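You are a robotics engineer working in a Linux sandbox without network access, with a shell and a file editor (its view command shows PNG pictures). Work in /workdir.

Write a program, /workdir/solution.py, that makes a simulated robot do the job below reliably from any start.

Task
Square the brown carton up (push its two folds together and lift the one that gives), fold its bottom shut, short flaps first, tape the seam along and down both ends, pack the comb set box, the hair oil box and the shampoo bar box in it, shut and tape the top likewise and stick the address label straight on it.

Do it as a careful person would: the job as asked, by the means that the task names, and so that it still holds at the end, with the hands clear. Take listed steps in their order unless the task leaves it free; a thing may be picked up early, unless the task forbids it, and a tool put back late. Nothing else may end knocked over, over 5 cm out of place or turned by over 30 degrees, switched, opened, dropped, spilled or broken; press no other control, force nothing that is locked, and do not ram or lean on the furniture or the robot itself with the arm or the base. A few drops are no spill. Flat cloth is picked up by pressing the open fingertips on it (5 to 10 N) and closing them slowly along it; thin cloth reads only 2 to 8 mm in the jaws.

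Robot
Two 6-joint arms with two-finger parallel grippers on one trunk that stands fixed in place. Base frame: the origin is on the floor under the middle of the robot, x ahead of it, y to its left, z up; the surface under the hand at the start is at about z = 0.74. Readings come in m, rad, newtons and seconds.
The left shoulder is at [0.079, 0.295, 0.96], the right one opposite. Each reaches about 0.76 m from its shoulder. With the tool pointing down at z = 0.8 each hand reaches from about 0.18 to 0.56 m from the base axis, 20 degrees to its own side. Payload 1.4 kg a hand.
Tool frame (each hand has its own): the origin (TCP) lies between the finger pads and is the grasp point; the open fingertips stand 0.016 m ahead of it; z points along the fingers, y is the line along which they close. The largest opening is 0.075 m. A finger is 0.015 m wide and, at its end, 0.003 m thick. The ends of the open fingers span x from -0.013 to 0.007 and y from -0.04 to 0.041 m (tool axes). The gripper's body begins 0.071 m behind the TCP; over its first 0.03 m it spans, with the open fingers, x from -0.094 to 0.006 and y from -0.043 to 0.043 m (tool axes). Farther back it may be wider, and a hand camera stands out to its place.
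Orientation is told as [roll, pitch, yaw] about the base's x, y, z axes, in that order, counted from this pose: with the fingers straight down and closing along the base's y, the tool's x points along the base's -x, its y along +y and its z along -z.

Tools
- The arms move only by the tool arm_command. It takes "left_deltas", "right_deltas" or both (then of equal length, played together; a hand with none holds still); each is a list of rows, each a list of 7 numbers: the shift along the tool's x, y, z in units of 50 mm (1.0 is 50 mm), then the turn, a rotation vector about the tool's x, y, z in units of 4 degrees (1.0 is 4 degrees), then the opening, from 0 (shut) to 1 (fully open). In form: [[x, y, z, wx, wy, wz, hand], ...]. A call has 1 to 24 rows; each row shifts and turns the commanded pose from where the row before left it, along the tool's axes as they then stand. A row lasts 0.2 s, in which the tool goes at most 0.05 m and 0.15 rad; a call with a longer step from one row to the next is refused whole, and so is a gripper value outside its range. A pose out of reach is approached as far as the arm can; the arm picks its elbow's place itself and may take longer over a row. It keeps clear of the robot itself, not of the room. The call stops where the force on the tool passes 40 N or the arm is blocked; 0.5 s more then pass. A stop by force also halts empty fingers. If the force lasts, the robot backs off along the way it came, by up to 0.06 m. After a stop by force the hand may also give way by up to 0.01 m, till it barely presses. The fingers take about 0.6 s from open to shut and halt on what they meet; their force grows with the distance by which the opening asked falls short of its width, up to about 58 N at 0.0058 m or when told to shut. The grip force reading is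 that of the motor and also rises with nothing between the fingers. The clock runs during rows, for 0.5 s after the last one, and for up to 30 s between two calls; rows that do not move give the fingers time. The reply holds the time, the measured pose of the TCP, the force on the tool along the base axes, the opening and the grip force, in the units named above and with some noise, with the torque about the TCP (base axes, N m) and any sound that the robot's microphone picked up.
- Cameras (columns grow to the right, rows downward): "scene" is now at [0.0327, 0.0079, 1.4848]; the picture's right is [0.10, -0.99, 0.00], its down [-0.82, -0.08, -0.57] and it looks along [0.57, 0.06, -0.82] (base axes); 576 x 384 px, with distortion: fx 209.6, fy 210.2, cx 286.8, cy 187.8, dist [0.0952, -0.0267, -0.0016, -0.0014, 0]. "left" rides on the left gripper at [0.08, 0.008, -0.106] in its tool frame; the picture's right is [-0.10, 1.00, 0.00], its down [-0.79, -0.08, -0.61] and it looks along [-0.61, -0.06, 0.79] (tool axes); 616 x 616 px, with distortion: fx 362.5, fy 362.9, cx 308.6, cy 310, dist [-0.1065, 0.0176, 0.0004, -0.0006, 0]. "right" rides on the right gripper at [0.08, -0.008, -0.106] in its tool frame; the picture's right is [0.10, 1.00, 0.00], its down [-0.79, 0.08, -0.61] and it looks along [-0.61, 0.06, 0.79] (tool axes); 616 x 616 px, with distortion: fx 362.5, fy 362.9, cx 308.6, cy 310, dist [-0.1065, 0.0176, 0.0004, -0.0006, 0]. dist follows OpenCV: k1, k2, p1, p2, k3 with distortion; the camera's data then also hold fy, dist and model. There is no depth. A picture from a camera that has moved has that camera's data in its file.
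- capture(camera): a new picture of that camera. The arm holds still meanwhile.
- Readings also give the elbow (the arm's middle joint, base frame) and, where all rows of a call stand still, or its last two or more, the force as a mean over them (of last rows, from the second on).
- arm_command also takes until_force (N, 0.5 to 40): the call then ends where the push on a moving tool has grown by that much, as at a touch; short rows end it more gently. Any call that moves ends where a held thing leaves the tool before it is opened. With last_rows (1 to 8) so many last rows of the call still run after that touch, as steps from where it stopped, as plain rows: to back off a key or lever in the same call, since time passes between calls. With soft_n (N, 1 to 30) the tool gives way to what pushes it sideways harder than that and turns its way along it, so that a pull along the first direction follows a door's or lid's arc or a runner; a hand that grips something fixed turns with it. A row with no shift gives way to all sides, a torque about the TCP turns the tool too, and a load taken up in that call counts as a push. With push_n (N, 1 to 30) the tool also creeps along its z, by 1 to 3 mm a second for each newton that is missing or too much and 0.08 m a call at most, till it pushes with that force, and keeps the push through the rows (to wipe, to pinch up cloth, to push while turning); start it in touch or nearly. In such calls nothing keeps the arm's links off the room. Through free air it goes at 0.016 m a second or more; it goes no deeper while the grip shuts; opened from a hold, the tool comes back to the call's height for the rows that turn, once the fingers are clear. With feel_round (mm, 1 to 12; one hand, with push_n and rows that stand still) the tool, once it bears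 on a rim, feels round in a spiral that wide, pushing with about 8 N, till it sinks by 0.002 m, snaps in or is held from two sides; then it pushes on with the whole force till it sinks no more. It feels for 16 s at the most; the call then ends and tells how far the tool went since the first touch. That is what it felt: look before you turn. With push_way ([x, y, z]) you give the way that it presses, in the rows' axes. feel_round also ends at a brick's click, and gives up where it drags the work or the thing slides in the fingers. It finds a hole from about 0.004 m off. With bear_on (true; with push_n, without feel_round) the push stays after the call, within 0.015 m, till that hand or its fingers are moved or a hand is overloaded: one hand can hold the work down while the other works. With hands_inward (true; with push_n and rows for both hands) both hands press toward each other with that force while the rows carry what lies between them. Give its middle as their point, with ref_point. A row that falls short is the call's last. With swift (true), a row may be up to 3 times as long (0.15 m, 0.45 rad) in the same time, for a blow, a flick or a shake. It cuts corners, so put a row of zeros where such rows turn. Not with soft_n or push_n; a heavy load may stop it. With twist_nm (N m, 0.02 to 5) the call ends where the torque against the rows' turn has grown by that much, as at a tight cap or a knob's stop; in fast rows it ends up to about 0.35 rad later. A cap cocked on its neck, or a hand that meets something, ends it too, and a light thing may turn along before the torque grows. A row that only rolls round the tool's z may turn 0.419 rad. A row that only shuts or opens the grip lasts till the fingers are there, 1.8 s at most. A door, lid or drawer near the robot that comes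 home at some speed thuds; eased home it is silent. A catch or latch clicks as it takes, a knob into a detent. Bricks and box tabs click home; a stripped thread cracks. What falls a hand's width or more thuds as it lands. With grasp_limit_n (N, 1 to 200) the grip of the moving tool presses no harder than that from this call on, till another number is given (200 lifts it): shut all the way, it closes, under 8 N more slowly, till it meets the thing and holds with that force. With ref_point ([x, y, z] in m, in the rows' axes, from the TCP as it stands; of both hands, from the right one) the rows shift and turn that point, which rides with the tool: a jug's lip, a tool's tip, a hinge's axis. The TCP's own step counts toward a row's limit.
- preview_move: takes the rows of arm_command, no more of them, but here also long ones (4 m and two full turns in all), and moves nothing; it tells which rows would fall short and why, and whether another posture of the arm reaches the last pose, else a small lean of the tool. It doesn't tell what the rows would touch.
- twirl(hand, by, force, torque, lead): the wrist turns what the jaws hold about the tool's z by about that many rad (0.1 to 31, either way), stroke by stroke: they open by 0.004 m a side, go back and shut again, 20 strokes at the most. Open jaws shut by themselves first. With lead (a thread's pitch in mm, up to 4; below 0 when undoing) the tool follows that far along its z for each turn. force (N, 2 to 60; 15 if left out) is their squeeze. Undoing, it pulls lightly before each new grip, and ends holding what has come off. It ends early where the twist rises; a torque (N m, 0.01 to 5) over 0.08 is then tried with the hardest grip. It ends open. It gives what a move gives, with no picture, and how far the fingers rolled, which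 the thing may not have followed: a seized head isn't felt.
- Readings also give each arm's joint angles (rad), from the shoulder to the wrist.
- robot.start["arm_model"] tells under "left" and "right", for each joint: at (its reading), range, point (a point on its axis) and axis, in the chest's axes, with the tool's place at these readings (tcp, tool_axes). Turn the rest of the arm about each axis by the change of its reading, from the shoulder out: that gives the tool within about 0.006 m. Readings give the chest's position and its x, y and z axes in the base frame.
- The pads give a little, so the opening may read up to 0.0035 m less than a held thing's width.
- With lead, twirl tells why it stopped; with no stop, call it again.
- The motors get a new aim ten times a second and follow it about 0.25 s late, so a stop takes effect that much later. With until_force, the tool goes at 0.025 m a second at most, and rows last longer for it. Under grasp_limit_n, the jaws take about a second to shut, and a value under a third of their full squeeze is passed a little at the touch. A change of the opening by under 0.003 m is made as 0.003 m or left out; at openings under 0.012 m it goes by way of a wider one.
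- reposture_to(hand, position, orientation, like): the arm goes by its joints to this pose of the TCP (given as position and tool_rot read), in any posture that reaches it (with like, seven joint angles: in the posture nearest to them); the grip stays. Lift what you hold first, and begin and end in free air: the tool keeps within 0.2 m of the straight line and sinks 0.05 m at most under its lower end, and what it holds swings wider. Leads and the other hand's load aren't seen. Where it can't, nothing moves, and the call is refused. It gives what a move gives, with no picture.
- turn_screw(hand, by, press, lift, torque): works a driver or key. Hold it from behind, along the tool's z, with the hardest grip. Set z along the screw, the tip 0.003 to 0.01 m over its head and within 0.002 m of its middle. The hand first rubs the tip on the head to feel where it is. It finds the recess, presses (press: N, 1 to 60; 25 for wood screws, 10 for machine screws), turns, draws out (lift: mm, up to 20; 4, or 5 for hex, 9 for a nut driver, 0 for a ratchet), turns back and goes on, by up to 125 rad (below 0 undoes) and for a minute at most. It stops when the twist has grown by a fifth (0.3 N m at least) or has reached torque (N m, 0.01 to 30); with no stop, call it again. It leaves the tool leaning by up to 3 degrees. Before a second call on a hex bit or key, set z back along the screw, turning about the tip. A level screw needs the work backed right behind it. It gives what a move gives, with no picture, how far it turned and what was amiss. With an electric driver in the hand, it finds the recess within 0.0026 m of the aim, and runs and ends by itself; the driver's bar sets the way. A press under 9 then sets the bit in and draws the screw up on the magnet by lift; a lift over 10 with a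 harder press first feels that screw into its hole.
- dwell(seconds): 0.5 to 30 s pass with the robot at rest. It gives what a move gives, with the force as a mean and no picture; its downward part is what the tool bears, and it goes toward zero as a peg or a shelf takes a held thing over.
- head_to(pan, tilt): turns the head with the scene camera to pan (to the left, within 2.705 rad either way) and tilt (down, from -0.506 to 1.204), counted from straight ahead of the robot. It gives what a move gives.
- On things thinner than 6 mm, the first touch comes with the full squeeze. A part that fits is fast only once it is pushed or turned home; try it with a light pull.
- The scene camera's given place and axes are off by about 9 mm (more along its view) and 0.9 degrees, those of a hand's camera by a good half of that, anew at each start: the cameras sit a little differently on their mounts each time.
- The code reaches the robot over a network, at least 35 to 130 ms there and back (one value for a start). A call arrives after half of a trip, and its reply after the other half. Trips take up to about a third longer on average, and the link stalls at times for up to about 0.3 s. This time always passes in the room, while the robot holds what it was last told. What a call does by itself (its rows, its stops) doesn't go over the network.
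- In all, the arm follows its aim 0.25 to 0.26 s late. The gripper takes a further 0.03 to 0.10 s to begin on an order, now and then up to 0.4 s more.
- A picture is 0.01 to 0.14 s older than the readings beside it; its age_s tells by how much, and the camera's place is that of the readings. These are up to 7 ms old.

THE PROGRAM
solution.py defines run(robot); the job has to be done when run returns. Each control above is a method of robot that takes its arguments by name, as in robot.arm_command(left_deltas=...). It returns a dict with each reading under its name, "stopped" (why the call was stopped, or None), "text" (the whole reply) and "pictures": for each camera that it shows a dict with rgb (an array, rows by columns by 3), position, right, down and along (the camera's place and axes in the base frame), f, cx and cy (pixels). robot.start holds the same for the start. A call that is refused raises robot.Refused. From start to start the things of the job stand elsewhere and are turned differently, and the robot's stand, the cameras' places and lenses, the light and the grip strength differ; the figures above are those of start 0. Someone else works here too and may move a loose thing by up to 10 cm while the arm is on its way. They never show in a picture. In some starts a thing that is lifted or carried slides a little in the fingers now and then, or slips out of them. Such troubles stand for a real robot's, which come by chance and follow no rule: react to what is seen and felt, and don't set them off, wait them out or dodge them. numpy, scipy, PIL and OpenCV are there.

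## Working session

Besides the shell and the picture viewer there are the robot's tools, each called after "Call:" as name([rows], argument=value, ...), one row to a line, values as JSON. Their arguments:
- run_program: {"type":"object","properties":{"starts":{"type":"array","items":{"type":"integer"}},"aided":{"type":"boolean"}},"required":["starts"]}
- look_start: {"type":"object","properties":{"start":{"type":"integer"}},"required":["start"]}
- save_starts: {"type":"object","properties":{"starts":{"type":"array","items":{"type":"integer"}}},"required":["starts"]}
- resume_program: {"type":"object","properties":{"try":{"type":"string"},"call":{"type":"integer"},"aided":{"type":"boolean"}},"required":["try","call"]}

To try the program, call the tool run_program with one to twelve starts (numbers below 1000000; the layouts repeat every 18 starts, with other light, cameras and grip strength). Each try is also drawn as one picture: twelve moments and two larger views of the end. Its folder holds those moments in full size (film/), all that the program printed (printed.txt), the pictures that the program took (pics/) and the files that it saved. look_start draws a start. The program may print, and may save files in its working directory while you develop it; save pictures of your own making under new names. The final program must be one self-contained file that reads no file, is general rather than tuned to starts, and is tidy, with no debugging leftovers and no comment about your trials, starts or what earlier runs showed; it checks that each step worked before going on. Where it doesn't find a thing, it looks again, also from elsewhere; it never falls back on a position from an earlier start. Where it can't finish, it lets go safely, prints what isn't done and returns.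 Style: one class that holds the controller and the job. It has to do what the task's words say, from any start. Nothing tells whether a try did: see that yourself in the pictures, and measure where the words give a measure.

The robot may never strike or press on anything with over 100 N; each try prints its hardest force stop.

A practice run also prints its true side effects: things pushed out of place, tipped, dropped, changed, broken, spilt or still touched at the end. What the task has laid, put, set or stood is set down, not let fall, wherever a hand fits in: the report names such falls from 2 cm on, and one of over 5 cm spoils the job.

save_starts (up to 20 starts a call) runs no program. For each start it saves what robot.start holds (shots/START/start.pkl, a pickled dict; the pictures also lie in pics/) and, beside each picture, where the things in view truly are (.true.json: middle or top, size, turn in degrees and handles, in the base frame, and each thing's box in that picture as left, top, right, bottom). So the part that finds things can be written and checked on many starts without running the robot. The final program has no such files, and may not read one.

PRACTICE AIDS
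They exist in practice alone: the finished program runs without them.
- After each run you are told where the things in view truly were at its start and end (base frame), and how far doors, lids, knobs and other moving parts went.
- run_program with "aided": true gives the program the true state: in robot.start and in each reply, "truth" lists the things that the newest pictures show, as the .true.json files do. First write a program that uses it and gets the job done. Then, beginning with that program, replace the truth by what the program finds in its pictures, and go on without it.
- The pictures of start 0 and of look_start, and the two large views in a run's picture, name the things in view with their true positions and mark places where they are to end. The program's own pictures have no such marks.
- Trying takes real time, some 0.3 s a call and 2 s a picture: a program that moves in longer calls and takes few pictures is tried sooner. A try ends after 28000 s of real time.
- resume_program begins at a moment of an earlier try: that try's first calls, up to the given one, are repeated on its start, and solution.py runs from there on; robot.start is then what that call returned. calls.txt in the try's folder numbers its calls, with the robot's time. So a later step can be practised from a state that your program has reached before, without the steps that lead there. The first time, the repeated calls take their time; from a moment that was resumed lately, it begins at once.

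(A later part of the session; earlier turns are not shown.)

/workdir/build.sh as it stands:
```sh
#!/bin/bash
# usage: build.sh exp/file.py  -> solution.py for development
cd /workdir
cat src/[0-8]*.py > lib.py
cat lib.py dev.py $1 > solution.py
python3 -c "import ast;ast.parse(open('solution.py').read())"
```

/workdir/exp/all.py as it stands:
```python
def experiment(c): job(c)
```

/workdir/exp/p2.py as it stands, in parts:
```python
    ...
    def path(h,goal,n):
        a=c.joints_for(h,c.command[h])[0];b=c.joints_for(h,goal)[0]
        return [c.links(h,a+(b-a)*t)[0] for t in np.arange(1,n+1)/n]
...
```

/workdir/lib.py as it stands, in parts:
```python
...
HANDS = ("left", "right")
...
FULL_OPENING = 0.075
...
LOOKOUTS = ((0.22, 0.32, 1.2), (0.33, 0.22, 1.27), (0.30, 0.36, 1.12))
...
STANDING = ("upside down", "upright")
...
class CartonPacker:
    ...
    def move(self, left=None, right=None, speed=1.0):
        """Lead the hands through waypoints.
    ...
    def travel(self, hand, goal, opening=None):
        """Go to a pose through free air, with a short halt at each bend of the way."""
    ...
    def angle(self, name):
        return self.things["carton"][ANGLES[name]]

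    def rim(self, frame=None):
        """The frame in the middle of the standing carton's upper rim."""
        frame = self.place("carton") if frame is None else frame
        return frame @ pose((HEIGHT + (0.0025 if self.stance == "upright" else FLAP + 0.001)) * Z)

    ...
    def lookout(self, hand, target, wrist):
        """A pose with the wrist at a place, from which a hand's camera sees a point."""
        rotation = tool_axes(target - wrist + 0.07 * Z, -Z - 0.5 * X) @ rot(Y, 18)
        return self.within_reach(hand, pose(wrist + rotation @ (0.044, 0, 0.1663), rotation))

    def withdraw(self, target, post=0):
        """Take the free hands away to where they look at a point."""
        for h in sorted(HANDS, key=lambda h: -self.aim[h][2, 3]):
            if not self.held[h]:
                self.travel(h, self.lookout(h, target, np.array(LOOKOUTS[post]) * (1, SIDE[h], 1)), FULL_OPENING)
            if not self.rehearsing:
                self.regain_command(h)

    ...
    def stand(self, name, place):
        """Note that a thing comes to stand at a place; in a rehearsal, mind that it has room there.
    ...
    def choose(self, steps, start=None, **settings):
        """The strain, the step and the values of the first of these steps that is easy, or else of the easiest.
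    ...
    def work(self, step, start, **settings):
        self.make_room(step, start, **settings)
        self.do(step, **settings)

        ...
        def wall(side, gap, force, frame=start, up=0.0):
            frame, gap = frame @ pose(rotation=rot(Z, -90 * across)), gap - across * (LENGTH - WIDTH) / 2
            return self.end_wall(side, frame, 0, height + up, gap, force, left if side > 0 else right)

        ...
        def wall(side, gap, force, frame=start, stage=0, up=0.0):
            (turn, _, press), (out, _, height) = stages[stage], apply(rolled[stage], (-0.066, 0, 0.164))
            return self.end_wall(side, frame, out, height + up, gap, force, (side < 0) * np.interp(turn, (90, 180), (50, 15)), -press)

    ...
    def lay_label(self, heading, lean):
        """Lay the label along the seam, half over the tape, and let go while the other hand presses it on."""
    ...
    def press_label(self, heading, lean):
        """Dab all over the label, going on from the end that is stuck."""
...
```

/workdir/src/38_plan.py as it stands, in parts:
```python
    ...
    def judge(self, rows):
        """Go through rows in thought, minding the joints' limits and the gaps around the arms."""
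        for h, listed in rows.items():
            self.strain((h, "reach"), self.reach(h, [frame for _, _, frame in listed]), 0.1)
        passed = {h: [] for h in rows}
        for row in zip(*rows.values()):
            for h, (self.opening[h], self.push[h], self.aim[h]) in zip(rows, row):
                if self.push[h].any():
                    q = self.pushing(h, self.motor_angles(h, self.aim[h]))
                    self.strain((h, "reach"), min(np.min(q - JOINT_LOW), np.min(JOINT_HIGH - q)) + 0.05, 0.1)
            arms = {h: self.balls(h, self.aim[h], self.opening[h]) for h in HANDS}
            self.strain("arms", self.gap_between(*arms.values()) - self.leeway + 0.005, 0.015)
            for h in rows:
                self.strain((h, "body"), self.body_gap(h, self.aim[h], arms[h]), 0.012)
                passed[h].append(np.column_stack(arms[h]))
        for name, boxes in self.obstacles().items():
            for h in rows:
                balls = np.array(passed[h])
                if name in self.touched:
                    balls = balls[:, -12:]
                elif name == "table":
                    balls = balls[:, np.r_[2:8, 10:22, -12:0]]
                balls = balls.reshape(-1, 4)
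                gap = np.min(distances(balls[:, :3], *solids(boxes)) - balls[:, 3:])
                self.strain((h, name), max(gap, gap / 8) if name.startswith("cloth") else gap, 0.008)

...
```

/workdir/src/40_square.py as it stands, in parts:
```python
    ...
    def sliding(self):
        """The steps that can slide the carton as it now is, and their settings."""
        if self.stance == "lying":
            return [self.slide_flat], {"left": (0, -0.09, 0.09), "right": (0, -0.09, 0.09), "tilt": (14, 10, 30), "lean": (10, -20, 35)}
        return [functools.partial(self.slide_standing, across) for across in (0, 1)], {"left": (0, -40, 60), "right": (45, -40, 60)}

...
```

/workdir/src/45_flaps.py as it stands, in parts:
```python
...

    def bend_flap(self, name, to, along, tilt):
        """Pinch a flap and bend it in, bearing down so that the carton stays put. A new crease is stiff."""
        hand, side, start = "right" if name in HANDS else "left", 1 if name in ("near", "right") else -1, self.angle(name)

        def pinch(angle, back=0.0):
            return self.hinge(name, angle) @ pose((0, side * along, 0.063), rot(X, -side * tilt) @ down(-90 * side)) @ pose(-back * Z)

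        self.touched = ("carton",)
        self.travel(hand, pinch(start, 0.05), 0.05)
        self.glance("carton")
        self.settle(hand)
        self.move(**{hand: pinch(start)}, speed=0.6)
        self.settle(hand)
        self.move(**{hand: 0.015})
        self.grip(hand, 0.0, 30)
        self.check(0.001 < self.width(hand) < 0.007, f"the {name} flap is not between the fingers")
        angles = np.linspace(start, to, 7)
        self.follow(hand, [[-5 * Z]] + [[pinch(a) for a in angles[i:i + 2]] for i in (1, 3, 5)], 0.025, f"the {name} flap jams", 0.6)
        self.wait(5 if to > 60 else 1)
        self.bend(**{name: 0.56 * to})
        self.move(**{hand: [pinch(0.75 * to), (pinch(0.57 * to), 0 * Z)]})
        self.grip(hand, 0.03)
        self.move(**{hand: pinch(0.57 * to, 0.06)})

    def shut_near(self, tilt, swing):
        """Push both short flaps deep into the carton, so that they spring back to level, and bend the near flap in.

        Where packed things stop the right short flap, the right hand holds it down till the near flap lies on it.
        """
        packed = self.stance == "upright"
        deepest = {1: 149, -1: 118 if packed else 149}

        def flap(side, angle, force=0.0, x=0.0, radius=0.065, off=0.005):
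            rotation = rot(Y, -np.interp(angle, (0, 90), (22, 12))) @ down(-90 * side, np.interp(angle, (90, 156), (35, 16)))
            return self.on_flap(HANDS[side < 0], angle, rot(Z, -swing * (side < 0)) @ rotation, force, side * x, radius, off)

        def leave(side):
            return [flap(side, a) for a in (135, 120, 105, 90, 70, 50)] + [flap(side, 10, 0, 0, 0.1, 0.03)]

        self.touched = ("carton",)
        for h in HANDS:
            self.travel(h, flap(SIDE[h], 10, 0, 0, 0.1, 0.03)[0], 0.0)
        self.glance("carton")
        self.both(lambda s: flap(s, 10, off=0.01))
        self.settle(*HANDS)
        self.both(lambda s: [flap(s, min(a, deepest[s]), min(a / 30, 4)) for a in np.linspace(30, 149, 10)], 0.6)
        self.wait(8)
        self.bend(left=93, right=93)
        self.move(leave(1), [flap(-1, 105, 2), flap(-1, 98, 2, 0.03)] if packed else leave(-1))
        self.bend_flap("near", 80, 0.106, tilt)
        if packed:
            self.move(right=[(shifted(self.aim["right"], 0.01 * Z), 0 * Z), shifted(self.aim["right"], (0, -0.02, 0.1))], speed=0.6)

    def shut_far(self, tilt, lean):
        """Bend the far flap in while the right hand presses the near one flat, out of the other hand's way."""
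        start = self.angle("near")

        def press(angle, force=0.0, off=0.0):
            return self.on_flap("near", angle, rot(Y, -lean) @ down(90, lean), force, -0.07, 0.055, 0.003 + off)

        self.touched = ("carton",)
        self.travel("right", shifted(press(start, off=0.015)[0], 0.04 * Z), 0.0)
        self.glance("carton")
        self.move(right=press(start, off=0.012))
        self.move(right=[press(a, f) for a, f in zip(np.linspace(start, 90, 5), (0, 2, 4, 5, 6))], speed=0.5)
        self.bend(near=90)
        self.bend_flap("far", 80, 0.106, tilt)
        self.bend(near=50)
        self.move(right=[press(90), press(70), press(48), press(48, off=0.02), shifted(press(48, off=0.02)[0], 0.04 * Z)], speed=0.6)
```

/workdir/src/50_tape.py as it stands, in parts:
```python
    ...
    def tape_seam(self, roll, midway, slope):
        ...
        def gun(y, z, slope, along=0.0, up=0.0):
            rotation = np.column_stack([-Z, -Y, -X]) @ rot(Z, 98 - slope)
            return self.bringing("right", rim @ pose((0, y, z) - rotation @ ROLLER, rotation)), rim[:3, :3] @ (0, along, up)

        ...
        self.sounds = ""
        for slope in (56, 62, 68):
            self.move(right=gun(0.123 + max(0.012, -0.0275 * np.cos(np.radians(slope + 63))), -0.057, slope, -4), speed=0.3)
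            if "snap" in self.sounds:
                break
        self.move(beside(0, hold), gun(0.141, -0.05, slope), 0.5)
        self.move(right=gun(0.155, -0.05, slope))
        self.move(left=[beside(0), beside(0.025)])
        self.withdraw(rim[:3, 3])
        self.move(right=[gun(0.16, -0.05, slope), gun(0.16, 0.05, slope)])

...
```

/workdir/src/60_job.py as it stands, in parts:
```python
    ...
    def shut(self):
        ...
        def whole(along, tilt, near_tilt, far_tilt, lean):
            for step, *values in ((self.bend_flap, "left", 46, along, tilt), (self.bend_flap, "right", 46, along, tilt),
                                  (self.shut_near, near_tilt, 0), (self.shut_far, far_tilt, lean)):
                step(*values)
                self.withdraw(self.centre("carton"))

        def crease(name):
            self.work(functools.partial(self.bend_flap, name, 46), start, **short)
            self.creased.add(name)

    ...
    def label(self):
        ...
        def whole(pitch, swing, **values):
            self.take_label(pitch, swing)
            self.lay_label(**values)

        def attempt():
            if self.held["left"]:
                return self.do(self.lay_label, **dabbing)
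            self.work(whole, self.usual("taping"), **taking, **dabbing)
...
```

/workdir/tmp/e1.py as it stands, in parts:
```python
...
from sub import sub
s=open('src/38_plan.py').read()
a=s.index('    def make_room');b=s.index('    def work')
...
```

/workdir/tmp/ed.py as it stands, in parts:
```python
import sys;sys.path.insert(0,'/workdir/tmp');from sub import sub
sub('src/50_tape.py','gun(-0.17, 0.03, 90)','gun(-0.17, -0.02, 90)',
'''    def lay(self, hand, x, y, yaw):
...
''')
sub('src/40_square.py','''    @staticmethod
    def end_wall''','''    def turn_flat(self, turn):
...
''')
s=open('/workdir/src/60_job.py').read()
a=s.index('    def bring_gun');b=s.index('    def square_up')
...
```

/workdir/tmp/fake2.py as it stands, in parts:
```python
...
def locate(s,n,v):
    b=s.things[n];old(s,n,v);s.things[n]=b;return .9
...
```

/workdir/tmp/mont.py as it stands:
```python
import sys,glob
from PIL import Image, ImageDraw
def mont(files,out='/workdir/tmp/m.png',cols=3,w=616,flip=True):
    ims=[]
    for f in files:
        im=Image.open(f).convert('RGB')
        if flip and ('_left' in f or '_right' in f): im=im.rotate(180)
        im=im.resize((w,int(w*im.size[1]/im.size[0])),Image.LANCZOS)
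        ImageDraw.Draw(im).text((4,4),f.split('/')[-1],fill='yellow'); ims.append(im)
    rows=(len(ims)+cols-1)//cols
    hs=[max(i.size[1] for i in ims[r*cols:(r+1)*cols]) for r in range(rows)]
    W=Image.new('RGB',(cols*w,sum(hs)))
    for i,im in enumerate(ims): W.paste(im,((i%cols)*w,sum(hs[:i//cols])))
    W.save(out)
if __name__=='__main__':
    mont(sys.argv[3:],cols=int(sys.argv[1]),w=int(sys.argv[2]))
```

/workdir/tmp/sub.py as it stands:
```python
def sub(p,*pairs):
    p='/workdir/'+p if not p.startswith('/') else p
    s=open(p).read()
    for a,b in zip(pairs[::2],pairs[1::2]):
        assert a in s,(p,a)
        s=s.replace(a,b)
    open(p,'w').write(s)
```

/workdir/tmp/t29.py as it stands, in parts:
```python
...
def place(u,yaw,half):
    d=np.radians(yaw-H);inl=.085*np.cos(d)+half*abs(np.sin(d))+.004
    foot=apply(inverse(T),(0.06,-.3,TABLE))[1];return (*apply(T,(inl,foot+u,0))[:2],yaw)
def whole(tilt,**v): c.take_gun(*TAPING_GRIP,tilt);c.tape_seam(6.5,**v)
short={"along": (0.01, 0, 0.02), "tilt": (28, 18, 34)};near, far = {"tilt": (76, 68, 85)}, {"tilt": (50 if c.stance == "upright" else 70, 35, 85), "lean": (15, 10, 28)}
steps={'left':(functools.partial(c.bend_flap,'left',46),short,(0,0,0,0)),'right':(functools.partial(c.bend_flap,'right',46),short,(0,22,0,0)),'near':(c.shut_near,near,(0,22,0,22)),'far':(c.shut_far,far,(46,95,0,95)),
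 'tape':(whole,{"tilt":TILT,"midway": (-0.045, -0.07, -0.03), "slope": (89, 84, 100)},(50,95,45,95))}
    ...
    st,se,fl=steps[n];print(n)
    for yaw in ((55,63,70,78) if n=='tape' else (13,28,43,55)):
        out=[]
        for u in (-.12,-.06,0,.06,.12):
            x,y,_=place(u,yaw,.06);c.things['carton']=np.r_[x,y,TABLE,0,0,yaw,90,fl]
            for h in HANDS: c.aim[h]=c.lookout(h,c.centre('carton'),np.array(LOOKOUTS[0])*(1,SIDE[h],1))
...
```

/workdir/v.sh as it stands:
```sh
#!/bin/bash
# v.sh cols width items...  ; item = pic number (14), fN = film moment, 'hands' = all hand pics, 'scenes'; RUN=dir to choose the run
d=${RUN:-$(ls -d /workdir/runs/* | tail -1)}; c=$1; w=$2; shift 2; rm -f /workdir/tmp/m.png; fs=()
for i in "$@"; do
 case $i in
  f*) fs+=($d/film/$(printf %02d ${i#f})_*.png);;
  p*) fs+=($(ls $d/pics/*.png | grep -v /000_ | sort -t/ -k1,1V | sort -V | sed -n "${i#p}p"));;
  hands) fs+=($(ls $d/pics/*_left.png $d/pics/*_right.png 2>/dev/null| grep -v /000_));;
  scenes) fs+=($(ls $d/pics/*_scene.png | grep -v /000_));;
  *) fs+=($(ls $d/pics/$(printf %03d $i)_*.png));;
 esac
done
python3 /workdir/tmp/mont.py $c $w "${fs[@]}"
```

```bash
cd /workdir; grep -E " DO |Trouble|FAILED|CRASH|STOP|TAPE|PACKED|REGAIN|MARK|SEE|glance" runs/104_start197/log.txt | cut -c1-220 | tail -62; cut -c1-250 tmp/d4.log
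```

```text
 DO #612 roll 0.01 to_x=0.357 to_y=-0.181 to_yaw=0.64 
    glance #618 p3 carton q [0.65] [ 0.295 -0.261] 2.6 [93.  0.  0.  0.  0.] TRUE W=88 bb=90 bt=1 fb=90 ft=1 lb=97 rb=94 off [45. -2.] 0.6 tilt 180
  SEE #633 p6 carton q [0.7] [ 0.374 -0.176] -3.1 [93.  0. -0.  1. -0.] TRUE W=88 bb=90 bt=1 fb=90 ft=1 lb=96 rb=93 off [-2. -2.] -0.1 tilt 90
=== MARK 6 at call 633 t=1163 cpu=2
  SEE #639 p9 comb set box q [0.98] [0.536 0.075] -55.6  off [-0.  1.] 0.4 tilt 0
 DO #639 slide_standing(0,) 0.51 left=-13.4 right=41.7 x=0.343 y=-0.129 yaw=21.6 carton-table=0.5@slide_standing+12
    glance #645 p12 carton q [0.63] [ 0.374 -0.176] -3.1 [93.  0. -0.  1. -0.] TRUE W=88 bb=90 bt=1 fb=90 ft=1 lb=96 rb=93 off [-2. -2.] -0.1 tilt 90
  SEE #660 p15 carton q [0.73] [ 0.343 -0.131] 23.6 [93.  0. -1.  1. -1.] TRUE W=88 bb=90 bt=1 fb=90 ft=1 lb=95 rb=92 off [-0. -3.] -0.4 tilt 90
 DO #660 whole(180,) 0.26 along=0.01 lean=24 tilt=-0.0376 left-reach=0.3@go+1
    glance #666 p18 comb set box q [0.97] [0.536 0.074] -56.2  off [-0. -0.] -0.2 tilt 0
  SEE #698 p21 carton q [0.77] [ 0.343 -0.121] 24.6 [93.  0. -2.  1. -0.] TRUE W=88 bb=90 bt=1 fb=90 ft=1 lb=93 lt=-1 rb=90 off [ 0. -3.] -0.4 tilt 90
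  PACKED #703 comb set box 0.65
=== MARK 7 at call 703 t=1291 cpu=66
  SEE #709 p25 hair oil box q [0.82] [ 0.549 -0.021] -80.1  off [-0.  2.] -1.1 tilt 0
 DO #709 slide_standing(0,) 0.00 left=-16 right=45 x=0.378 y=-0.227 yaw=32.8 
    glance #715 p28 carton q [0.71] [ 0.343 -0.121] 24.6 [93.  0. -2.  1. -0.] TRUE W=88 bb=90 bt=1 fb=90 ft=1 lb=93 lt=-1 rb=90 off [ 0. -3.] -0.4 tilt 90
  SEE #729 p31 carton q [0.81] [ 0.381 -0.229] 35.0 [92.  0. -1.  2.  0.] TRUE W=88 bb=90 bt=1 fb=90 ft=1 lb=93 lt=-1 rb=90 off [ 1. -3.] 0.0 tilt 90
 DO #729 whole(180,) 0.00 along=0.00209 lean=21.7 tilt=-3.24 
    glance #734 p34 hair oil box q [0.82] [ 0.549 -0.022] -78.6  off [-0.  1.] 0.4 tilt 0
Trouble in trying to pack the hair oil box: there is no gap beside the hair oil box.
  SEE #770 p37 carton q [0.71] [ 0.38 -0.23] 35.2 [92.  0. -0.  1. -0.] TRUE W=88 bb=90 bt=1 fb=90 ft=1 lb=93 lt=-1 rb=90 off [-0. -4.] 0.2 tilt 90
  PACKED #775 hair oil box 0.75
=== MARK 8 at call 775 t=1416 cpu=104
  SEE #781 p41 shampoo bar box q [0.99] [ 0.566 -0.147] -55.9  off [-2. -1.] 0.1 tilt 0
 DO #781 whole(180,) 0.38 along=0.0139 lean=20.5 tilt=3.69 right-carton=0.3@take_box+24
    glance #786 p44 shampoo bar box q [1.0] [ 0.566 -0.146] -56.8  off [-2. -0.] -0.8 tilt 0
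Trouble in trying to pack the shampoo bar box: something is in the hand's way.
  SEE #797 p47 carton q [0.76] [ 0.38 -0.23] 35.0 [92.  0.  0. -1. -0.] TRUE W=88 bb=90 bt=1 fb=90 ft=-1 lb=93 lt=-1 rb=90 off [-1. -4.] -0.0 tilt 90
  PACKED #802 shampoo bar box 0.0
  SEE #808 p51 shampoo bar box q [0.97] [ 0.567 -0.146] -55.2  off [-1. -0.] 0.8 tilt 0
 DO #808 whole(180,) 0.40 along=0.015 lean=19.5 tilt=3.56 right-carton=0.3@take_box+18
    glance #813 p54 shampoo bar box q [0.96] [ 0.566 -0.146] -56.5  off [-2. -0.] -0.5 tilt 0
Trouble in trying to pack the shampoo bar box: something is in the hand's way.
  SEE #824 p57 carton q [0.73] [ 0.38 -0.23] 35.1 [92.  0.  0. -2. -0.] TRUE W=88 bb=90 bt=1 fb=90 ft=-2 lb=93 lt=-1 rb=90 off [-1. -4.] 0.1 tilt 90
  PACKED #829 shampoo bar box 0.0
  SEE #835 p61 shampoo bar box q [0.97] [ 0.567 -0.147] -55.5  off [-1. -1.] 0.5 tilt 0
 DO #835 whole(180,) 0.50 along=0.0108 lean=21.2 tilt=5.37 right-carton=0.4@take_box+18
    glance #840 p64 shampoo bar box q [1.0] [ 0.565 -0.146] -55.5  off [-3.  0.] 0.5 tilt 0
Trouble in trying to pack the shampoo bar box: something is in the hand's way.
  SEE #851 p67 carton q [0.71] [ 0.379 -0.23 ] 35.1 [92.  0.  1. -1. -0.] TRUE W=88 bb=90 bt=1 fb=90 ft=-1 lb=93 lt=-1 rb=90 off [-1. -4.] 0.1 tilt 90
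  PACKED #856 shampoo bar box 0.0
  SEE #862 p71 shampoo bar box q [0.97] [ 0.567 -0.146] -55.9  off [-1. -0.] 0.1 tilt 0
 DO #862 whole(180,) 0.41 along=0.015 lean=19.5 tilt=3.56 right-carton=0.4@take_box+18
    glance #867 p74 shampoo bar box q [0.99] [ 0.566 -0.146] -57.2  off [-2.  0.] -1.2 tilt 0
Trouble in trying to pack the shampoo bar box: something is in the hand's way.
  SEE #878 p77 carton q [0.71] [ 0.38 -0.23] 35.1 [92.  0.  0.  0. -0.] TRUE W=88 bb=90 bt=1 fb=90 lb=93 lt=-1 rb=90 off [-1. -4.] 0.1 tilt 90
  PACKED #883 shampoo bar box 0.0
  SEE #889 p81 shampoo bar box q [0.99] [ 0.567 -0.147] -55.4  off [-1. -1.] 0.6 tilt 0
 DO #889 whole(180,) 0.32 along=0.0144 lean=20.1 tilt=3.92 right-carton=0.3@take_box+14
    glance #894 p84 shampoo bar box q [0.99] [ 0.566 -0.146] -56.0  off [-2. -0.] 0.0 tilt 0
Trouble in trying to pack the shampoo bar box: something is in the hand's way.
  SEE #905 p87 carton q [0.73] [ 0.379 -0.229] 34.8 [92.  0.  1. -1. -1.] TRUE W=88 bb=90 bt=1 fb=90 lb=93 lt=-1 rb=90 off [-1. -4.] -0.2 tilt 90
  PACKED #910 shampoo bar box 0.0
FAILED could not pack the shampoo bar box
103_start130 3 [0.417 0.148 3.712]
     station whole inf [ 0.48  0.06 26.  ] carton-table=46.9@there+2 right-reach=18.1@bend_flap+8 74s
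     station bend_flap('left', 46) 4.82 [ 0.511  0.048 39.5  ] left-reach=2349.9@clamp+4 right-reach=131.6@clamp+8 left-carton=32.4@clamp+8 carton-table=0.5@slide_standing+12 45s
   slide_standing(0,) 1.00 {'left': -0.698, 'right': 60.0, 'x': 0.515, 'y': 0.053, 'yaw': 39.0} carton-table=1.0@slide_standing+12 3s
   bend_flap('left', 46) 7.34 {'along': 0.02, 'tilt': 34.0} right-reach=7.3@bend_flap+11 0s
     station bend_flap('right', 46) 0.59 [ 0.454  0.133 35.865] carton-table=0.5@slide_standing+12 13s
   slide_standing(0,) 0.47 {'left': 2.0, 'right': 60.0, 'x': 0.455, 'y': 0.134, 'yaw': 36.0} carton-table=0.5@slide_standing+12 3s
     station shut_near 0.82 [ 0.499  0.077 17.28 ] carton-table=0.4@slide_standing+12 25s
   slide_standing(0,) 0.43 {'left': 0.146, 'right': 47.0, 'x': 0.5, 'y': 0.078, 'yaw': 17.0} carton-table=0.4@slide_standing+12 2s
   shut_near 0.37 {'tilt': 84.0, 'swing': 8.0} left-reach=0.3@bend_flap+17 3s
  -- 4 205s [ 0.5    0.078 17.159]
     station whole 22.85 [ 0.438  0.128 48.596] left-reach=4466.2@clamp+4 right-reach=29.7@clamp+4 arms=2.6@tape_seam+57 carton-table=1.0@slide_standing+12 left-carton=0.4@clamp+8 198s
   slide_standing(0,) 0.93 {'left': -1.0, 'right': 58.0, 'x': 0.44, 'y': 0.131, 'yaw': 49.0} carton-table=0.9@slide_standing+12 3s
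     station whole 14.87 [ 0.447  0.109 67.26 ] left-reach=8.4@clamp+4 arms=3.6@tape_seam+57 carton-table=2.0@slide_standing+12 right-reach=0.8@grip_gun+9 270s
   slide_standing(1,) 9.39 {'left': 60.0, 'right': 44.0, 'x': 0.449, 'y': 0.111, 'yaw': 67.0} left-reach=8.4@clamp+4 carton-table=1.0@slide_standing+12 7s
     station whole 7.45 [ 0.43   0.129 68.875] carton-table=0.9@slide_standing+12 77s
   take_gun(180, -15) 0.84 {'tilt': 5.0} right-reach=0.8@grip_gun+9 0s
   tape_seam(6.5,) 5.69 {'midway': -0.045, 'slope': 89.0} arms=4.0@tape_seam+57 right-reach=1.7@tape_seam+26 11s
   lay('right',) 0.48 {'x': 0.689, 'y': -0.141, 'yaw': -41.0, 'tilt': 12.0} right-reach=0.3@lay+12 1s
  -- 5 819s [ 0.449  0.111 67.383]
     station roll 1.08 [ 0.414  0.163 55.565] carton-table=0.7@slide_standing+12 left-reach=0.3@slide_standing+15 97s
   slide_standing(1,) 0.69 {'left': 55.0, 'right': 44.0, 'x': 0.415, 'y': 0.164, 'yaw': 57.0} carton-table=0.7@slide_standing+12 5s
   roll 2.23 {'to_x': 0.428, 'to_y': 0.16, 'to_yaw': 15.0} right-reach=1.6@clamp+4 carton-table=0.6@roll_over+23 8s
   roll [0.443 0.158 9.433]
  -- 6 958s [0.443 0.158 9.433]
     station whole(0,) 6.66 [ 0.507  0.116 15.968]  18s
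     station whole(180,) 5.79 [ 0.502  0.107 15.7  ]  18s
     station drawn inf [ 0.48  0.08 19.  ] left-body=11.1@take_box+18 comb set box-table=0.3@draw+13 33s
     station drawn 3.93 [ 0.507  0.101 15.871]  18s
     station drawn 3.93 [ 0.507  0.101 15.871]  18s
   drawn 4.09 {'by': 0.04, 'pitch': 128.0, 'along': 0.004, 'lean': 17.0, 'tilt': 10.0} left-hair oil box=1.5@take_box+18 left-body=1.3@take_box+18 comb set box-hair oil box=0.9@draw+13 left-tilt=0.4@take_box+13 4s
   whole(0,) 0.96 {'along': -0.014, 'lean': 10.0, 'tilt': 12.0} left-tilt=0.6@take_box+13 left-body=0.3@take_box+18 2s
  -- 7 1081s [0.443 0.158 9.433]
  -- 8 1083s [0.443 0.158 9.433]
  -- 9 1085s [0.443 0.158 9.433]
     station whole inf [ 0.51  -0.015 20.   ] carton-table=10.1@there+2 right-reach=8.5@bend_flap+11 left-reach=2.6@bend_flap+17 119s
     station bend_flap('left', 46) 0.46 [ 0.507  0.086 38.936] carton-table=0.4@slide_standing+12 22s
   slide_standing(0,) 0.38 {'left': 0.0, 'right': 60.0, 'x': 0.508, 'y': 0.088, 'yaw': 39.0} carton-table=0.4@slide_standing+12 2s
     station shut_near 1.13 [ 0.48   0.088 19.402] carton-table=0.6@slide_standing+12 28s
   slide_standing(0,) 0.58 {'left': 0.0, 'right': 60.0, 'x': 0.481, 'y': 0.09, 'yaw': 19.0} carton-table=0.6@slide_standing+12 2s
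   shut_near 0.71 {'tilt': 85.0, 'swing': 11.0} left-reach=0.5@bend_flap+17 3s
     station shut_far 0.45 [ 0.555  0.03  20.873] carton-table=0.4@slide_standing+12 5s
   slide_standing(0,) 0.42 {'left': -2.0, 'right': 45.0, 'x': 0.556, 'y': 0.031, 'yaw': 21.0} carton-table=0.4@slide_standing+12 2s
  -- 10 1303s [ 0.556  0.031 23.321]
     station whole 20.23 [ 0.407  0.167 49.394] left-reach=6072.8@clamp+4 right-reach=0.7@clamp+4 carton-table=0.6@slide_standing+12 121s
   slide_standing(0,) 0.77 {'left': -14.0, 'right': 54.0, 'x': 0.409, 'y': 0.169, 'yaw': 49.0} carton-table=0.7@slide_standing+12 3s
     station whole 1.13 [ 0.452  0.12  73.688] carton-table=0.5@slide_standing+12 31s
   slide_standing(1,) 0.46 {'left': 47.0, 'right': 33.0, 'x': 0.454, 'y': 0.121, 'yaw': 74.0} carton-table=0.4@slide_standing+12 3s
   slide_standing(1,) 0.54 {'left': 10.0, 'right': 44.0, 'x': 0.454, 'y': 0.121, 'yaw': 74.0} carton-table=0.5@slide_standing+12 3s
   take_gun(180, -15) 0.36 {'tilt': 11.0} right-reach=0.3@grip_gun+9 0s
   tape_seam(6.5,) 1.16 {'midway': -0.045, 'slope': 89.0} arms=1.2@tape_seam+57 3s
   lay('right',) [  0.678  -0.123 -40.647  13.029]
  -- 11 1499s [ 0.454  0.121 71.454]
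   moved('move_gun', 0, None) [ 0.626 -0.024 43.624 29.221 14.24 ]
   moved('drag_gun', 0, None) [ 0.745  0.017 49.977 47.723 -6.49 ]
  -- 12 1517s [ 0.454  0.121 71.454]
     station whole 1.12 [ 0.375  0.141 98.828] carton-table=1.0@slide_standing+12 right-reach=0.2@lay_label+17 92s
   slide_standing(1,) 0.84 {'left': 10.0, 'right': 47.0, 'x': 0.377, 'y': 0.143, 'yaw': 99.0} carton-table=0.8@slide_standing+12 3s
   whole 0.46 {'pitch': 25.0, 'swing': 13.0, 'heading': -20.0, 'lean': 35.0} right-reach=0.5@lay_label+17 3s
   press_label 16.06 {'heading': -20.0, 'lean': 35.0} right-reach=16.1@press_label+5 2s
  -- 13 1634s [  0.377   0.143 101.608]
   1634s
```

```bash
cd /workdir; grep -A14 "DO #781" runs/104_start197/log.txt | cut -c1-160; grep -B8 "no gap beside" runs/104_start197/log.txt | cut -c1-160; RUN=runs/104_start197 ./v.sh 3 440 p42 p43 p44 p38 f7 f9
```

```text
 DO #781 whole(180,) 0.38 along=0.0139 lean=20.5 tilt=3.69 right-carton=0.3@take_box+24
       .#782 take_box+14 r miss [ 3. -1. 11.] F [ 1.  1. -4.] w 67
    glance #786 p44 shampoo bar box q [1.0] [ 0.566 -0.146] -56.8  off [-2. -0.] -0.8 tilt 0
       .#787 take_box+16 r miss [ 5. -3. 23.] F [ 3.  2. -9.] w 67
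Trouble in trying to pack the shampoo bar box: something is in the hand's way.
       .#788 back_off+3 l miss [-2. -1. -2.] F [ 0. -1. -1.] w 75 r miss [-2. -3.  3.] F [0. 1. 1.] w 67
       .#790 back_off+13 l miss [17.  3.  0.] F [-1.  1.  2.] w 75
       .#791 back_off+13 r miss [ 1. -2.  2.] F [-0.  0.  2.] w 67
  SEE #797 p47 carton q [0.76] [ 0.38 -0.23] 35.0 [92.  0.  0. -1. -0.] TRUE W=88 bb=90 bt=1 fb=90 ft=-1 lb=93 lt=-1 rb=90 off [-1. -4.] -0.0 tilt 90
       .#798 above+1 r miss [-0.  0.  1.] F [ 0. -0. -1.] w 75
  PACKED #802 shampoo bar box 0.0
  SEE #808 p51 shampoo bar box q [0.97] [ 0.567 -0.146] -55.2  off [-1. -0.] 0.8 tilt 0
 DO #808 whole(180,) 0.40 along=0.015 lean=19.5 tilt=3.56 right-carton=0.3@take_box+18
       .#809 take_box+14 r miss [ 3. -2.  8.] F [ 1.  1. -3.] w 68
    glance #813 p54 shampoo bar box q [0.96] [ 0.566 -0.146] -56.5  off [-2. -0.] -0.5 tilt 0
       .#747 take_box+20 r miss [-2. -1. -1.] F [ 0.  1. -1.] w 48
       .#749 take_box+24 r miss [-4. -3. -8.] F [-1.  0.  4.] w 42
       .#750 stow_box+18 r miss [-4. -1. -4.] F [ 0. -0.  1.] w 42
       .#755 go+1 r miss [-2. -1. -0.] F [ 1. -0. -2.] w 42
       .#756 go+1 r miss [-4. -0. -1.] F [ 1. -0. -2.] w 42
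       .#758 go+1 r miss [3. 1. 1.] F [-0.  0.  2.] w 54
       .#760 stow_box+31 r miss [-1.  0.  1.] F [ 1.  0. -4.] w 0
       .#761 stow_box+31 r miss [-2.  1. 17.] F [  5.   1. -17.] w 0
Trouble in trying to pack the hair oil box: there is no gap beside the hair oil box.
```

View /workdir/tmp/m.png

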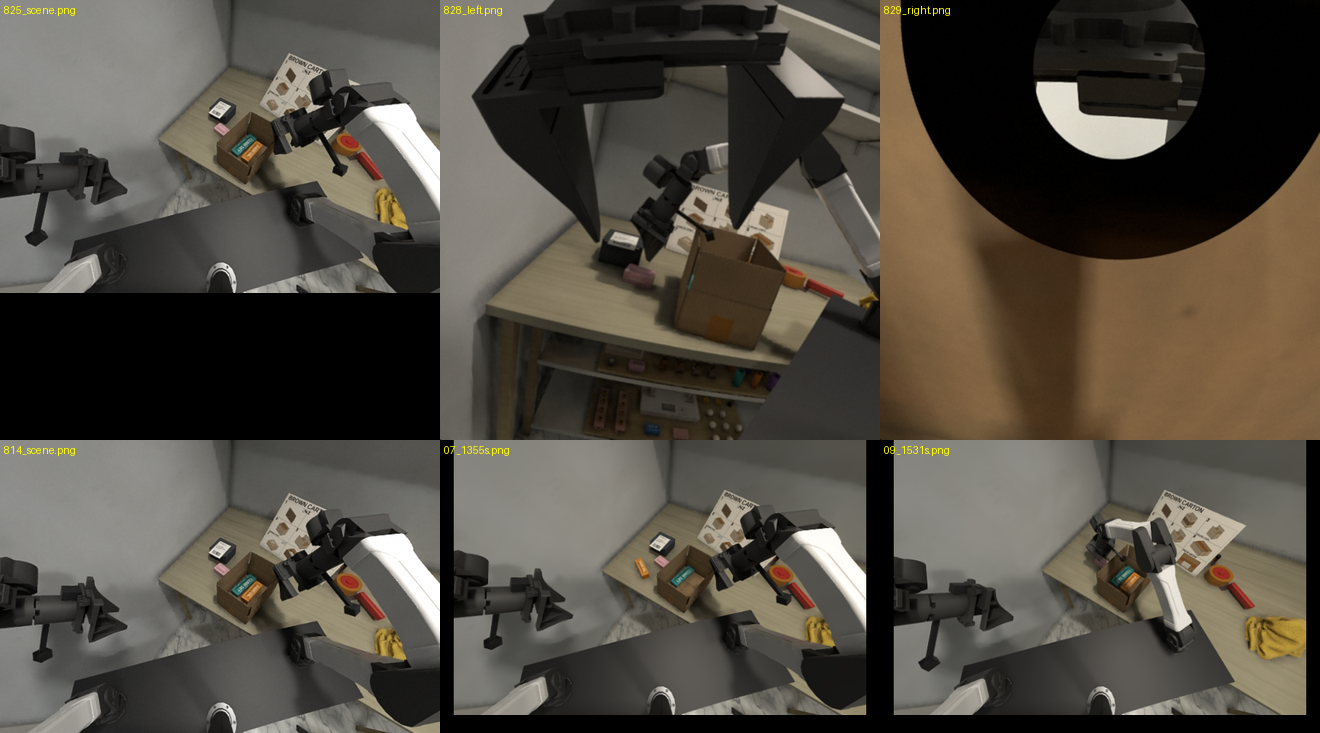

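```bash
cd /workdir; python3 - <<'E'
import sys;sys.path.insert(0,'tmp')
from sub import sub
sub('src/38_plan.py','''                balls = np.array(passed[h])
                if name in self.touched:
                    balls = balls[:, -12:]
''','''                balls = np.array(passed[h])
                if name in self.touched:
                    balls = balls[:, -12:]
                elif name == "carton" and self.stance in STANDING:
                    balls[..., 3] += 0.01
''')
sub('src/45_flaps.py','''    def bend_flap(self, name, to, along, tilt):''','''    def bend_flap(self, hand, name, to, along, tilt):''',
'''        hand, side, start = "right" if name in HANDS else "left", 1 if name in ("near", "right") else -1, self.angle(name)''',
'''        side, start = 1 if name in ("near", "right") else -1, self.angle(name)''',
'self.bend_flap("near",','self.bend_flap("left", "near",','self.bend_flap("far",','self.bend_flap("left", "far",')
E
./build.sh exp/all.py; python3 - <<'E'
t=open('tmp/t29.py').read().replace("c.bend_flap,'left',46","c.bend_flap,'left','left',46").replace("c.bend_flap,'right',46","c.bend_flap,'left','right',46").replace("(13,28,43,55)","(10,18,28)").replace('"tilt": (28, 18, 34)','"tilt": (28, 10, 34)').replace("place(u,yaw,.06)","place(u,yaw,.0)").replace("+.004","+.025")
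open('tmp/t31.py','w').write(t)
E
timeout 200 python3 tmp/t31.py upside_down left,right
```

```text
[-0.051  0.492] 45.0 -0.3119999999999994
left
  10 (0.55,0.02) 279.0 left-reach@bend_flap+17 | (0.51,0.07) 2.9 left-reach@bend_flap+17 | (0.47,0.11) 0.0  | (0.43,0.15) 0.0  | (0.38,0.19) 0.0 
  18 (0.56,0.03) 613.9 left-reach@bend_flap+17 | (0.51,0.07) 31.3 left-reach@bend_flap+17 | (0.47,0.11) 1.5 left-reach@bend_flap+17 | (0.43,0.15) 0.0  | (0.39,0.20) 0.0 
  28 (0.56,0.03) 1181.3 left-reach@bend_flap+17 | (0.52,0.07) 196.9 left-reach@bend_flap+17 | (0.48,0.12) 20.3 left-reach@bend_flap+17 | (0.43,0.16) 2.6 left-reach@bend_flap+17 | (0.39,0.20) 0.0 
right
  10 (0.55,0.02) 1293.9 left-reach@bend_flap+8 | (0.51,0.07) 308.1 left-reach@bend_flap+8 | (0.47,0.11) 1.7 left-reach@bend_flap+8 | (0.43,0.15) 0.0  | (0.38,0.19) 0.0 
  18 (0.56,0.03) 2002.3 left-reach@bend_flap+8 | (0.51,0.07) 644.2 left-reach@bend_flap+8 | (0.47,0.11) 66.8 left-reach@bend_flap+8 | (0.43,0.15) 0.0  | (0.39,0.20) 0.0 
  28 (0.56,0.03) 3140.5 left-reach@bend_flap+8 | (0.52,0.07) 1261.0 left-reach@bend_flap+8 | (0.48,0.12) 293.9 left-reach@bend_flap+8 | (0.43,0.16) 3.7 left-reach@bend_flap+8 | (0.39,0.20) 0.0 
```

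```bash
cd /workdir; python3 - <<'E'
import sys;sys.path.insert(0,'tmp')
from sub import sub
sub('src/60_job.py','''((self.bend_flap, "left", 46, along, tilt), (self.bend_flap, "right", 46, along, tilt),''','''((self.bend_flap, "right", "left", 46, along, tilt), (self.bend_flap, "right", "right", 46, along, tilt),''',
'''            self.work(functools.partial(self.bend_flap, name, 46), start, **short)
''','''            self.work(self.choose([functools.partial(self.bend_flap, h, name, 46) for h in HANDS[::-1]], **short)[1], start, **short)
''','''            self.lay_label(**values)

''','''            self.lay_label(**values)
            if self.rehearsing:
                self.press_label(**values)

''')
sub('src/50_tape.py','''        self.withdraw(rim[:3, 3])
        self.move(right=[gun(0.16''','''        self.travel("left", self.lookout("left", rim[:3, 3], LOOKOUTS[0] + max(0, rim[1, 3]) * np.array([0.4, 1.5, 0.2])), FULL_OPENING)
        self.move(right=[gun(0.16''')
E
./build.sh exp/all.py; (python3 -u tmp/dry.py 103_start130:3 13 0.3 > tmp/d4.log 2>&1 &); timeout 500 python3 -u tmp/dry.py 0,11,103_start197:5 13 0.3 2>&1 | tail -1;  timeout 500 python3 -u tmp/dry.py 0,11 13 0.3 2>&1 | cut -c1-200; cut -c1-250 tmp/d4.log
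```

```text
ValueError: not enough values to unpack (expected 2, got 1)
LAYOUT 0 [ 0.482 -0.039  1.045] gun [ 0.476 -0.408  1.267]
   moved('move_gun', 0, 'take') [ 0.38 -0.53 45.    0.   13.    0.  ]
   slide_flat [ 0.     0.    14.    10.     0.495 -0.056 -1.936]
   stand_up [ 0.42 -0.06 12.   30.  ]
   slide_standing(0,) [ 0.    60.     0.415 -0.075 48.   ]
   lay('right',) [ 0.38 -0.53 45.    0.  ]
   roll [ 0.416 -0.057  8.206]
   roll [ 0.403 -0.078 11.66 ]
     station whole(0,) 4.66 [ 0.416 -0.048  0.931]  4s
     station whole(180,) 3.07 [  0.395  -0.095 -20.584]  8s
     station drawn inf [ 0.42 -0.04  5.  ] left-reach=550.1@draw+7 left-label=3.7@take_box+20 left-tilt=1.2@take_box+13 left-feeder=0.3@take_box+18 8s
   drawn [ 0.05  45.155  0.001 20.941 -0.072]
   slide_standing(0,) [ 0.    45.     0.459 -0.144  6.787]
   slide_standing(0,) [-13.988  57.886   0.414  -0.075  48.267]
   lay('right',) [ 0.38 -0.53 45.    0.  ]
   moved('move_gun', 0, None) [ 0.476 -0.408  1.267 13.     0.   ]
   152s
LAYOUT 11 [ 0.365 -0.064 -9.795] gun [ 0.374 -0.432  6.379]
   moved('move_gun', 0, 'take') [ 0.316 -0.516 43.589 -1.801 14.619  0.674]
   slide_flat [ 0.     0.    14.    10.     0.503 -0.056 -9.71 ]
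   stand_up [ 0.42 -0.06 12.   30.  ]
   slide_standing(0,) [ 0.    60.     0.415 -0.075 48.   ]
   lay('right',) [ 0.316 -0.516 43.589  0.   ]
   roll [ 0.404 -0.102  5.37 ]
   roll [ 0.388 -0.098  4.465]
     station whole(0,) 0.71 [ 0.372 -0.05   2.412]  7s
     station whole(0,) 0.71 [ 0.372 -0.05   2.412]  7s
   whole(0,) 1.21 {'along': -0.013, 'lean': 24.0, 'tilt': -9.0} left-label=0.4@take_box+18 left-tilt=0.3@take_box+13 left-reach=0.3@stow_box+18 left-feeder=0.2@take_box+18 2s
   slide_standing(0,) [ 0.    45.     0.464 -0.135  6.   ]
   slide_standing(0,) [-18.607  51.657   0.414  -0.075  47.907]
   lay('right',) [ 0.316 -0.516 43.589  0.   ]
   moved('move_gun', 0, None) [ 0.374 -0.432  6.379 13.     0.   ]
   127s
103_start130 3 [0.417 0.148 3.712]
     station whole inf [ 0.48  0.06 26.  ] carton-table=46.9@there+2 right-reach=18.1@bend_flap+8 70s
     station shut_near 0.82 [ 0.499  0.077 17.28 ] carton-table=0.4@slide_standing+12 24s
   slide_standing(0,) 0.43 {'left': 0.146, 'right': 47.0, 'x': 0.5, 'y': 0.078, 'yaw': 17.0} carton-table=0.4@slide_standing+12 2s
   shut_near 0.37 {'tilt': 84.0, 'swing': 8.0} left-reach=0.3@bend_flap+17 3s
  -- 4 128s [ 0.5    0.078 17.159]
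```

```bash
cd /workdir
python3 tmp/fake2.py > tmp/fake2.out 2>&1; tail -2 /tmp/fake/log.txt; grep -c -E "Trouble|CRASH" /tmp/fake/log.txt; tail -n +7 tmp/d4.log | cut -c1-250
```

```text
  SEE #831 p214 label q [0.9] [ 0.437 -0.048] -39.1  off [-126. -226.] -36.1 tilt 0
=== MARK 13 at call 831 t=0 cpu=196
0
     station whole 22.85 [ 0.438  0.128 48.596] left-reach=4466.2@clamp+4 right-reach=29.7@clamp+4 carton-table=1.1@slide_standing+12 arms=0.7@lead+1 left-carton=0.4@clamp+8 160s
   slide_standing(0,) 0.93 {'left': -1.0, 'right': 58.0, 'x': 0.44, 'y': 0.131, 'yaw': 49.0} carton-table=0.9@slide_standing+12 3s
```

```bash
cd /workdir; sleep 330; tail -n +9 tmp/d4.log | cut -c1-250
```

```text
     station whole 12.34 [ 0.429  0.129 69.631] left-reach=8.4@clamp+4 arms=2.1@lead+1 carton-table=1.0@slide_standing+12 right-reach=0.9@grip_gun+9 239s
   slide_standing(1,) 9.28 {'left': 60.0, 'right': 45.0, 'x': 0.431, 'y': 0.131, 'yaw': 70.0} left-reach=8.4@clamp+4 carton-table=0.9@slide_standing+12 6s
     station whole 3.68 [ 0.41   0.149 71.635] carton-table=0.8@slide_standing+12 48s
   take_gun(180, -15) 0.84 {'tilt': 5.0} right-reach=0.8@grip_gun+9 0s
   tape_seam(6.5,) 5.01 {'midway': -0.045, 'slope': 89.0} right-reach=2.8@tape_seam+26 arms=2.2@lead+1 9s
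   lay('right',) [  0.666  -0.113 -38.622   8.654]
   moved('move_gun', 180, 'take') 3.09 {'to_x': 0.667, 'to_y': -0.158, 'to_yaw': -39.0, 'tilt': 7.0, 'lean': -19.0, 'lift_tilt': 16.0} gun=1.2@take+2 right-reach=0.9@grip_gun+9 gun-table=0.8@lay+17 right-tilt=0.2@take_gun+3 6s
   moved('move_gun', 0, 'take') 2.07 {'to_x': 0.675, 'to_y': -0.161, 'to_yaw': -41.0, 'tilt': 4.0, 'lean': 46.0, 'lift_tilt': -0.159} gun=0.9@take+2 gun-table=0.7@lay+17 right-reach=0.4@grip_gun+9 4s
  -- 5 656s [ 0.431  0.131 69.809]
     station roll 1.07 [ 0.394  0.176 57.128] carton-table=1.0@roll_over+23 88s
   slide_standing(1,) 0.86 {'left': 52.0, 'right': 43.0, 'x': 0.395, 'y': 0.177, 'yaw': 58.0} carton-table=0.8@slide_standing+12 4s
   roll 0.98 {'to_x': 0.43, 'to_y': 0.145, 'to_yaw': 13.0} carton-table=0.8@roll_over+23 7s
   roll [0.443 0.158 9.433]
  -- 6 782s [0.443 0.158 9.433]
     station whole(0,) 6.66 [ 0.507  0.116 15.968]  18s
     station whole(180,) 5.79 [ 0.502  0.107 15.7  ]  17s
```

```bash
cd /workdir; pkill -f tmp/dry.py; python3 - <<'E'
import sys;sys.path.insert(0,'tmp')
from sub import sub
sub('src/40_square.py','{"left": (0, -40, 60), "right": (45, -40, 60)}','{"left": (0, -40, 75), "right": (45, -40, 60)}')
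E
./build.sh exp/all.py; rm -rf old/src_105; cp -r src old/src_105
```

```text
(no output)
```

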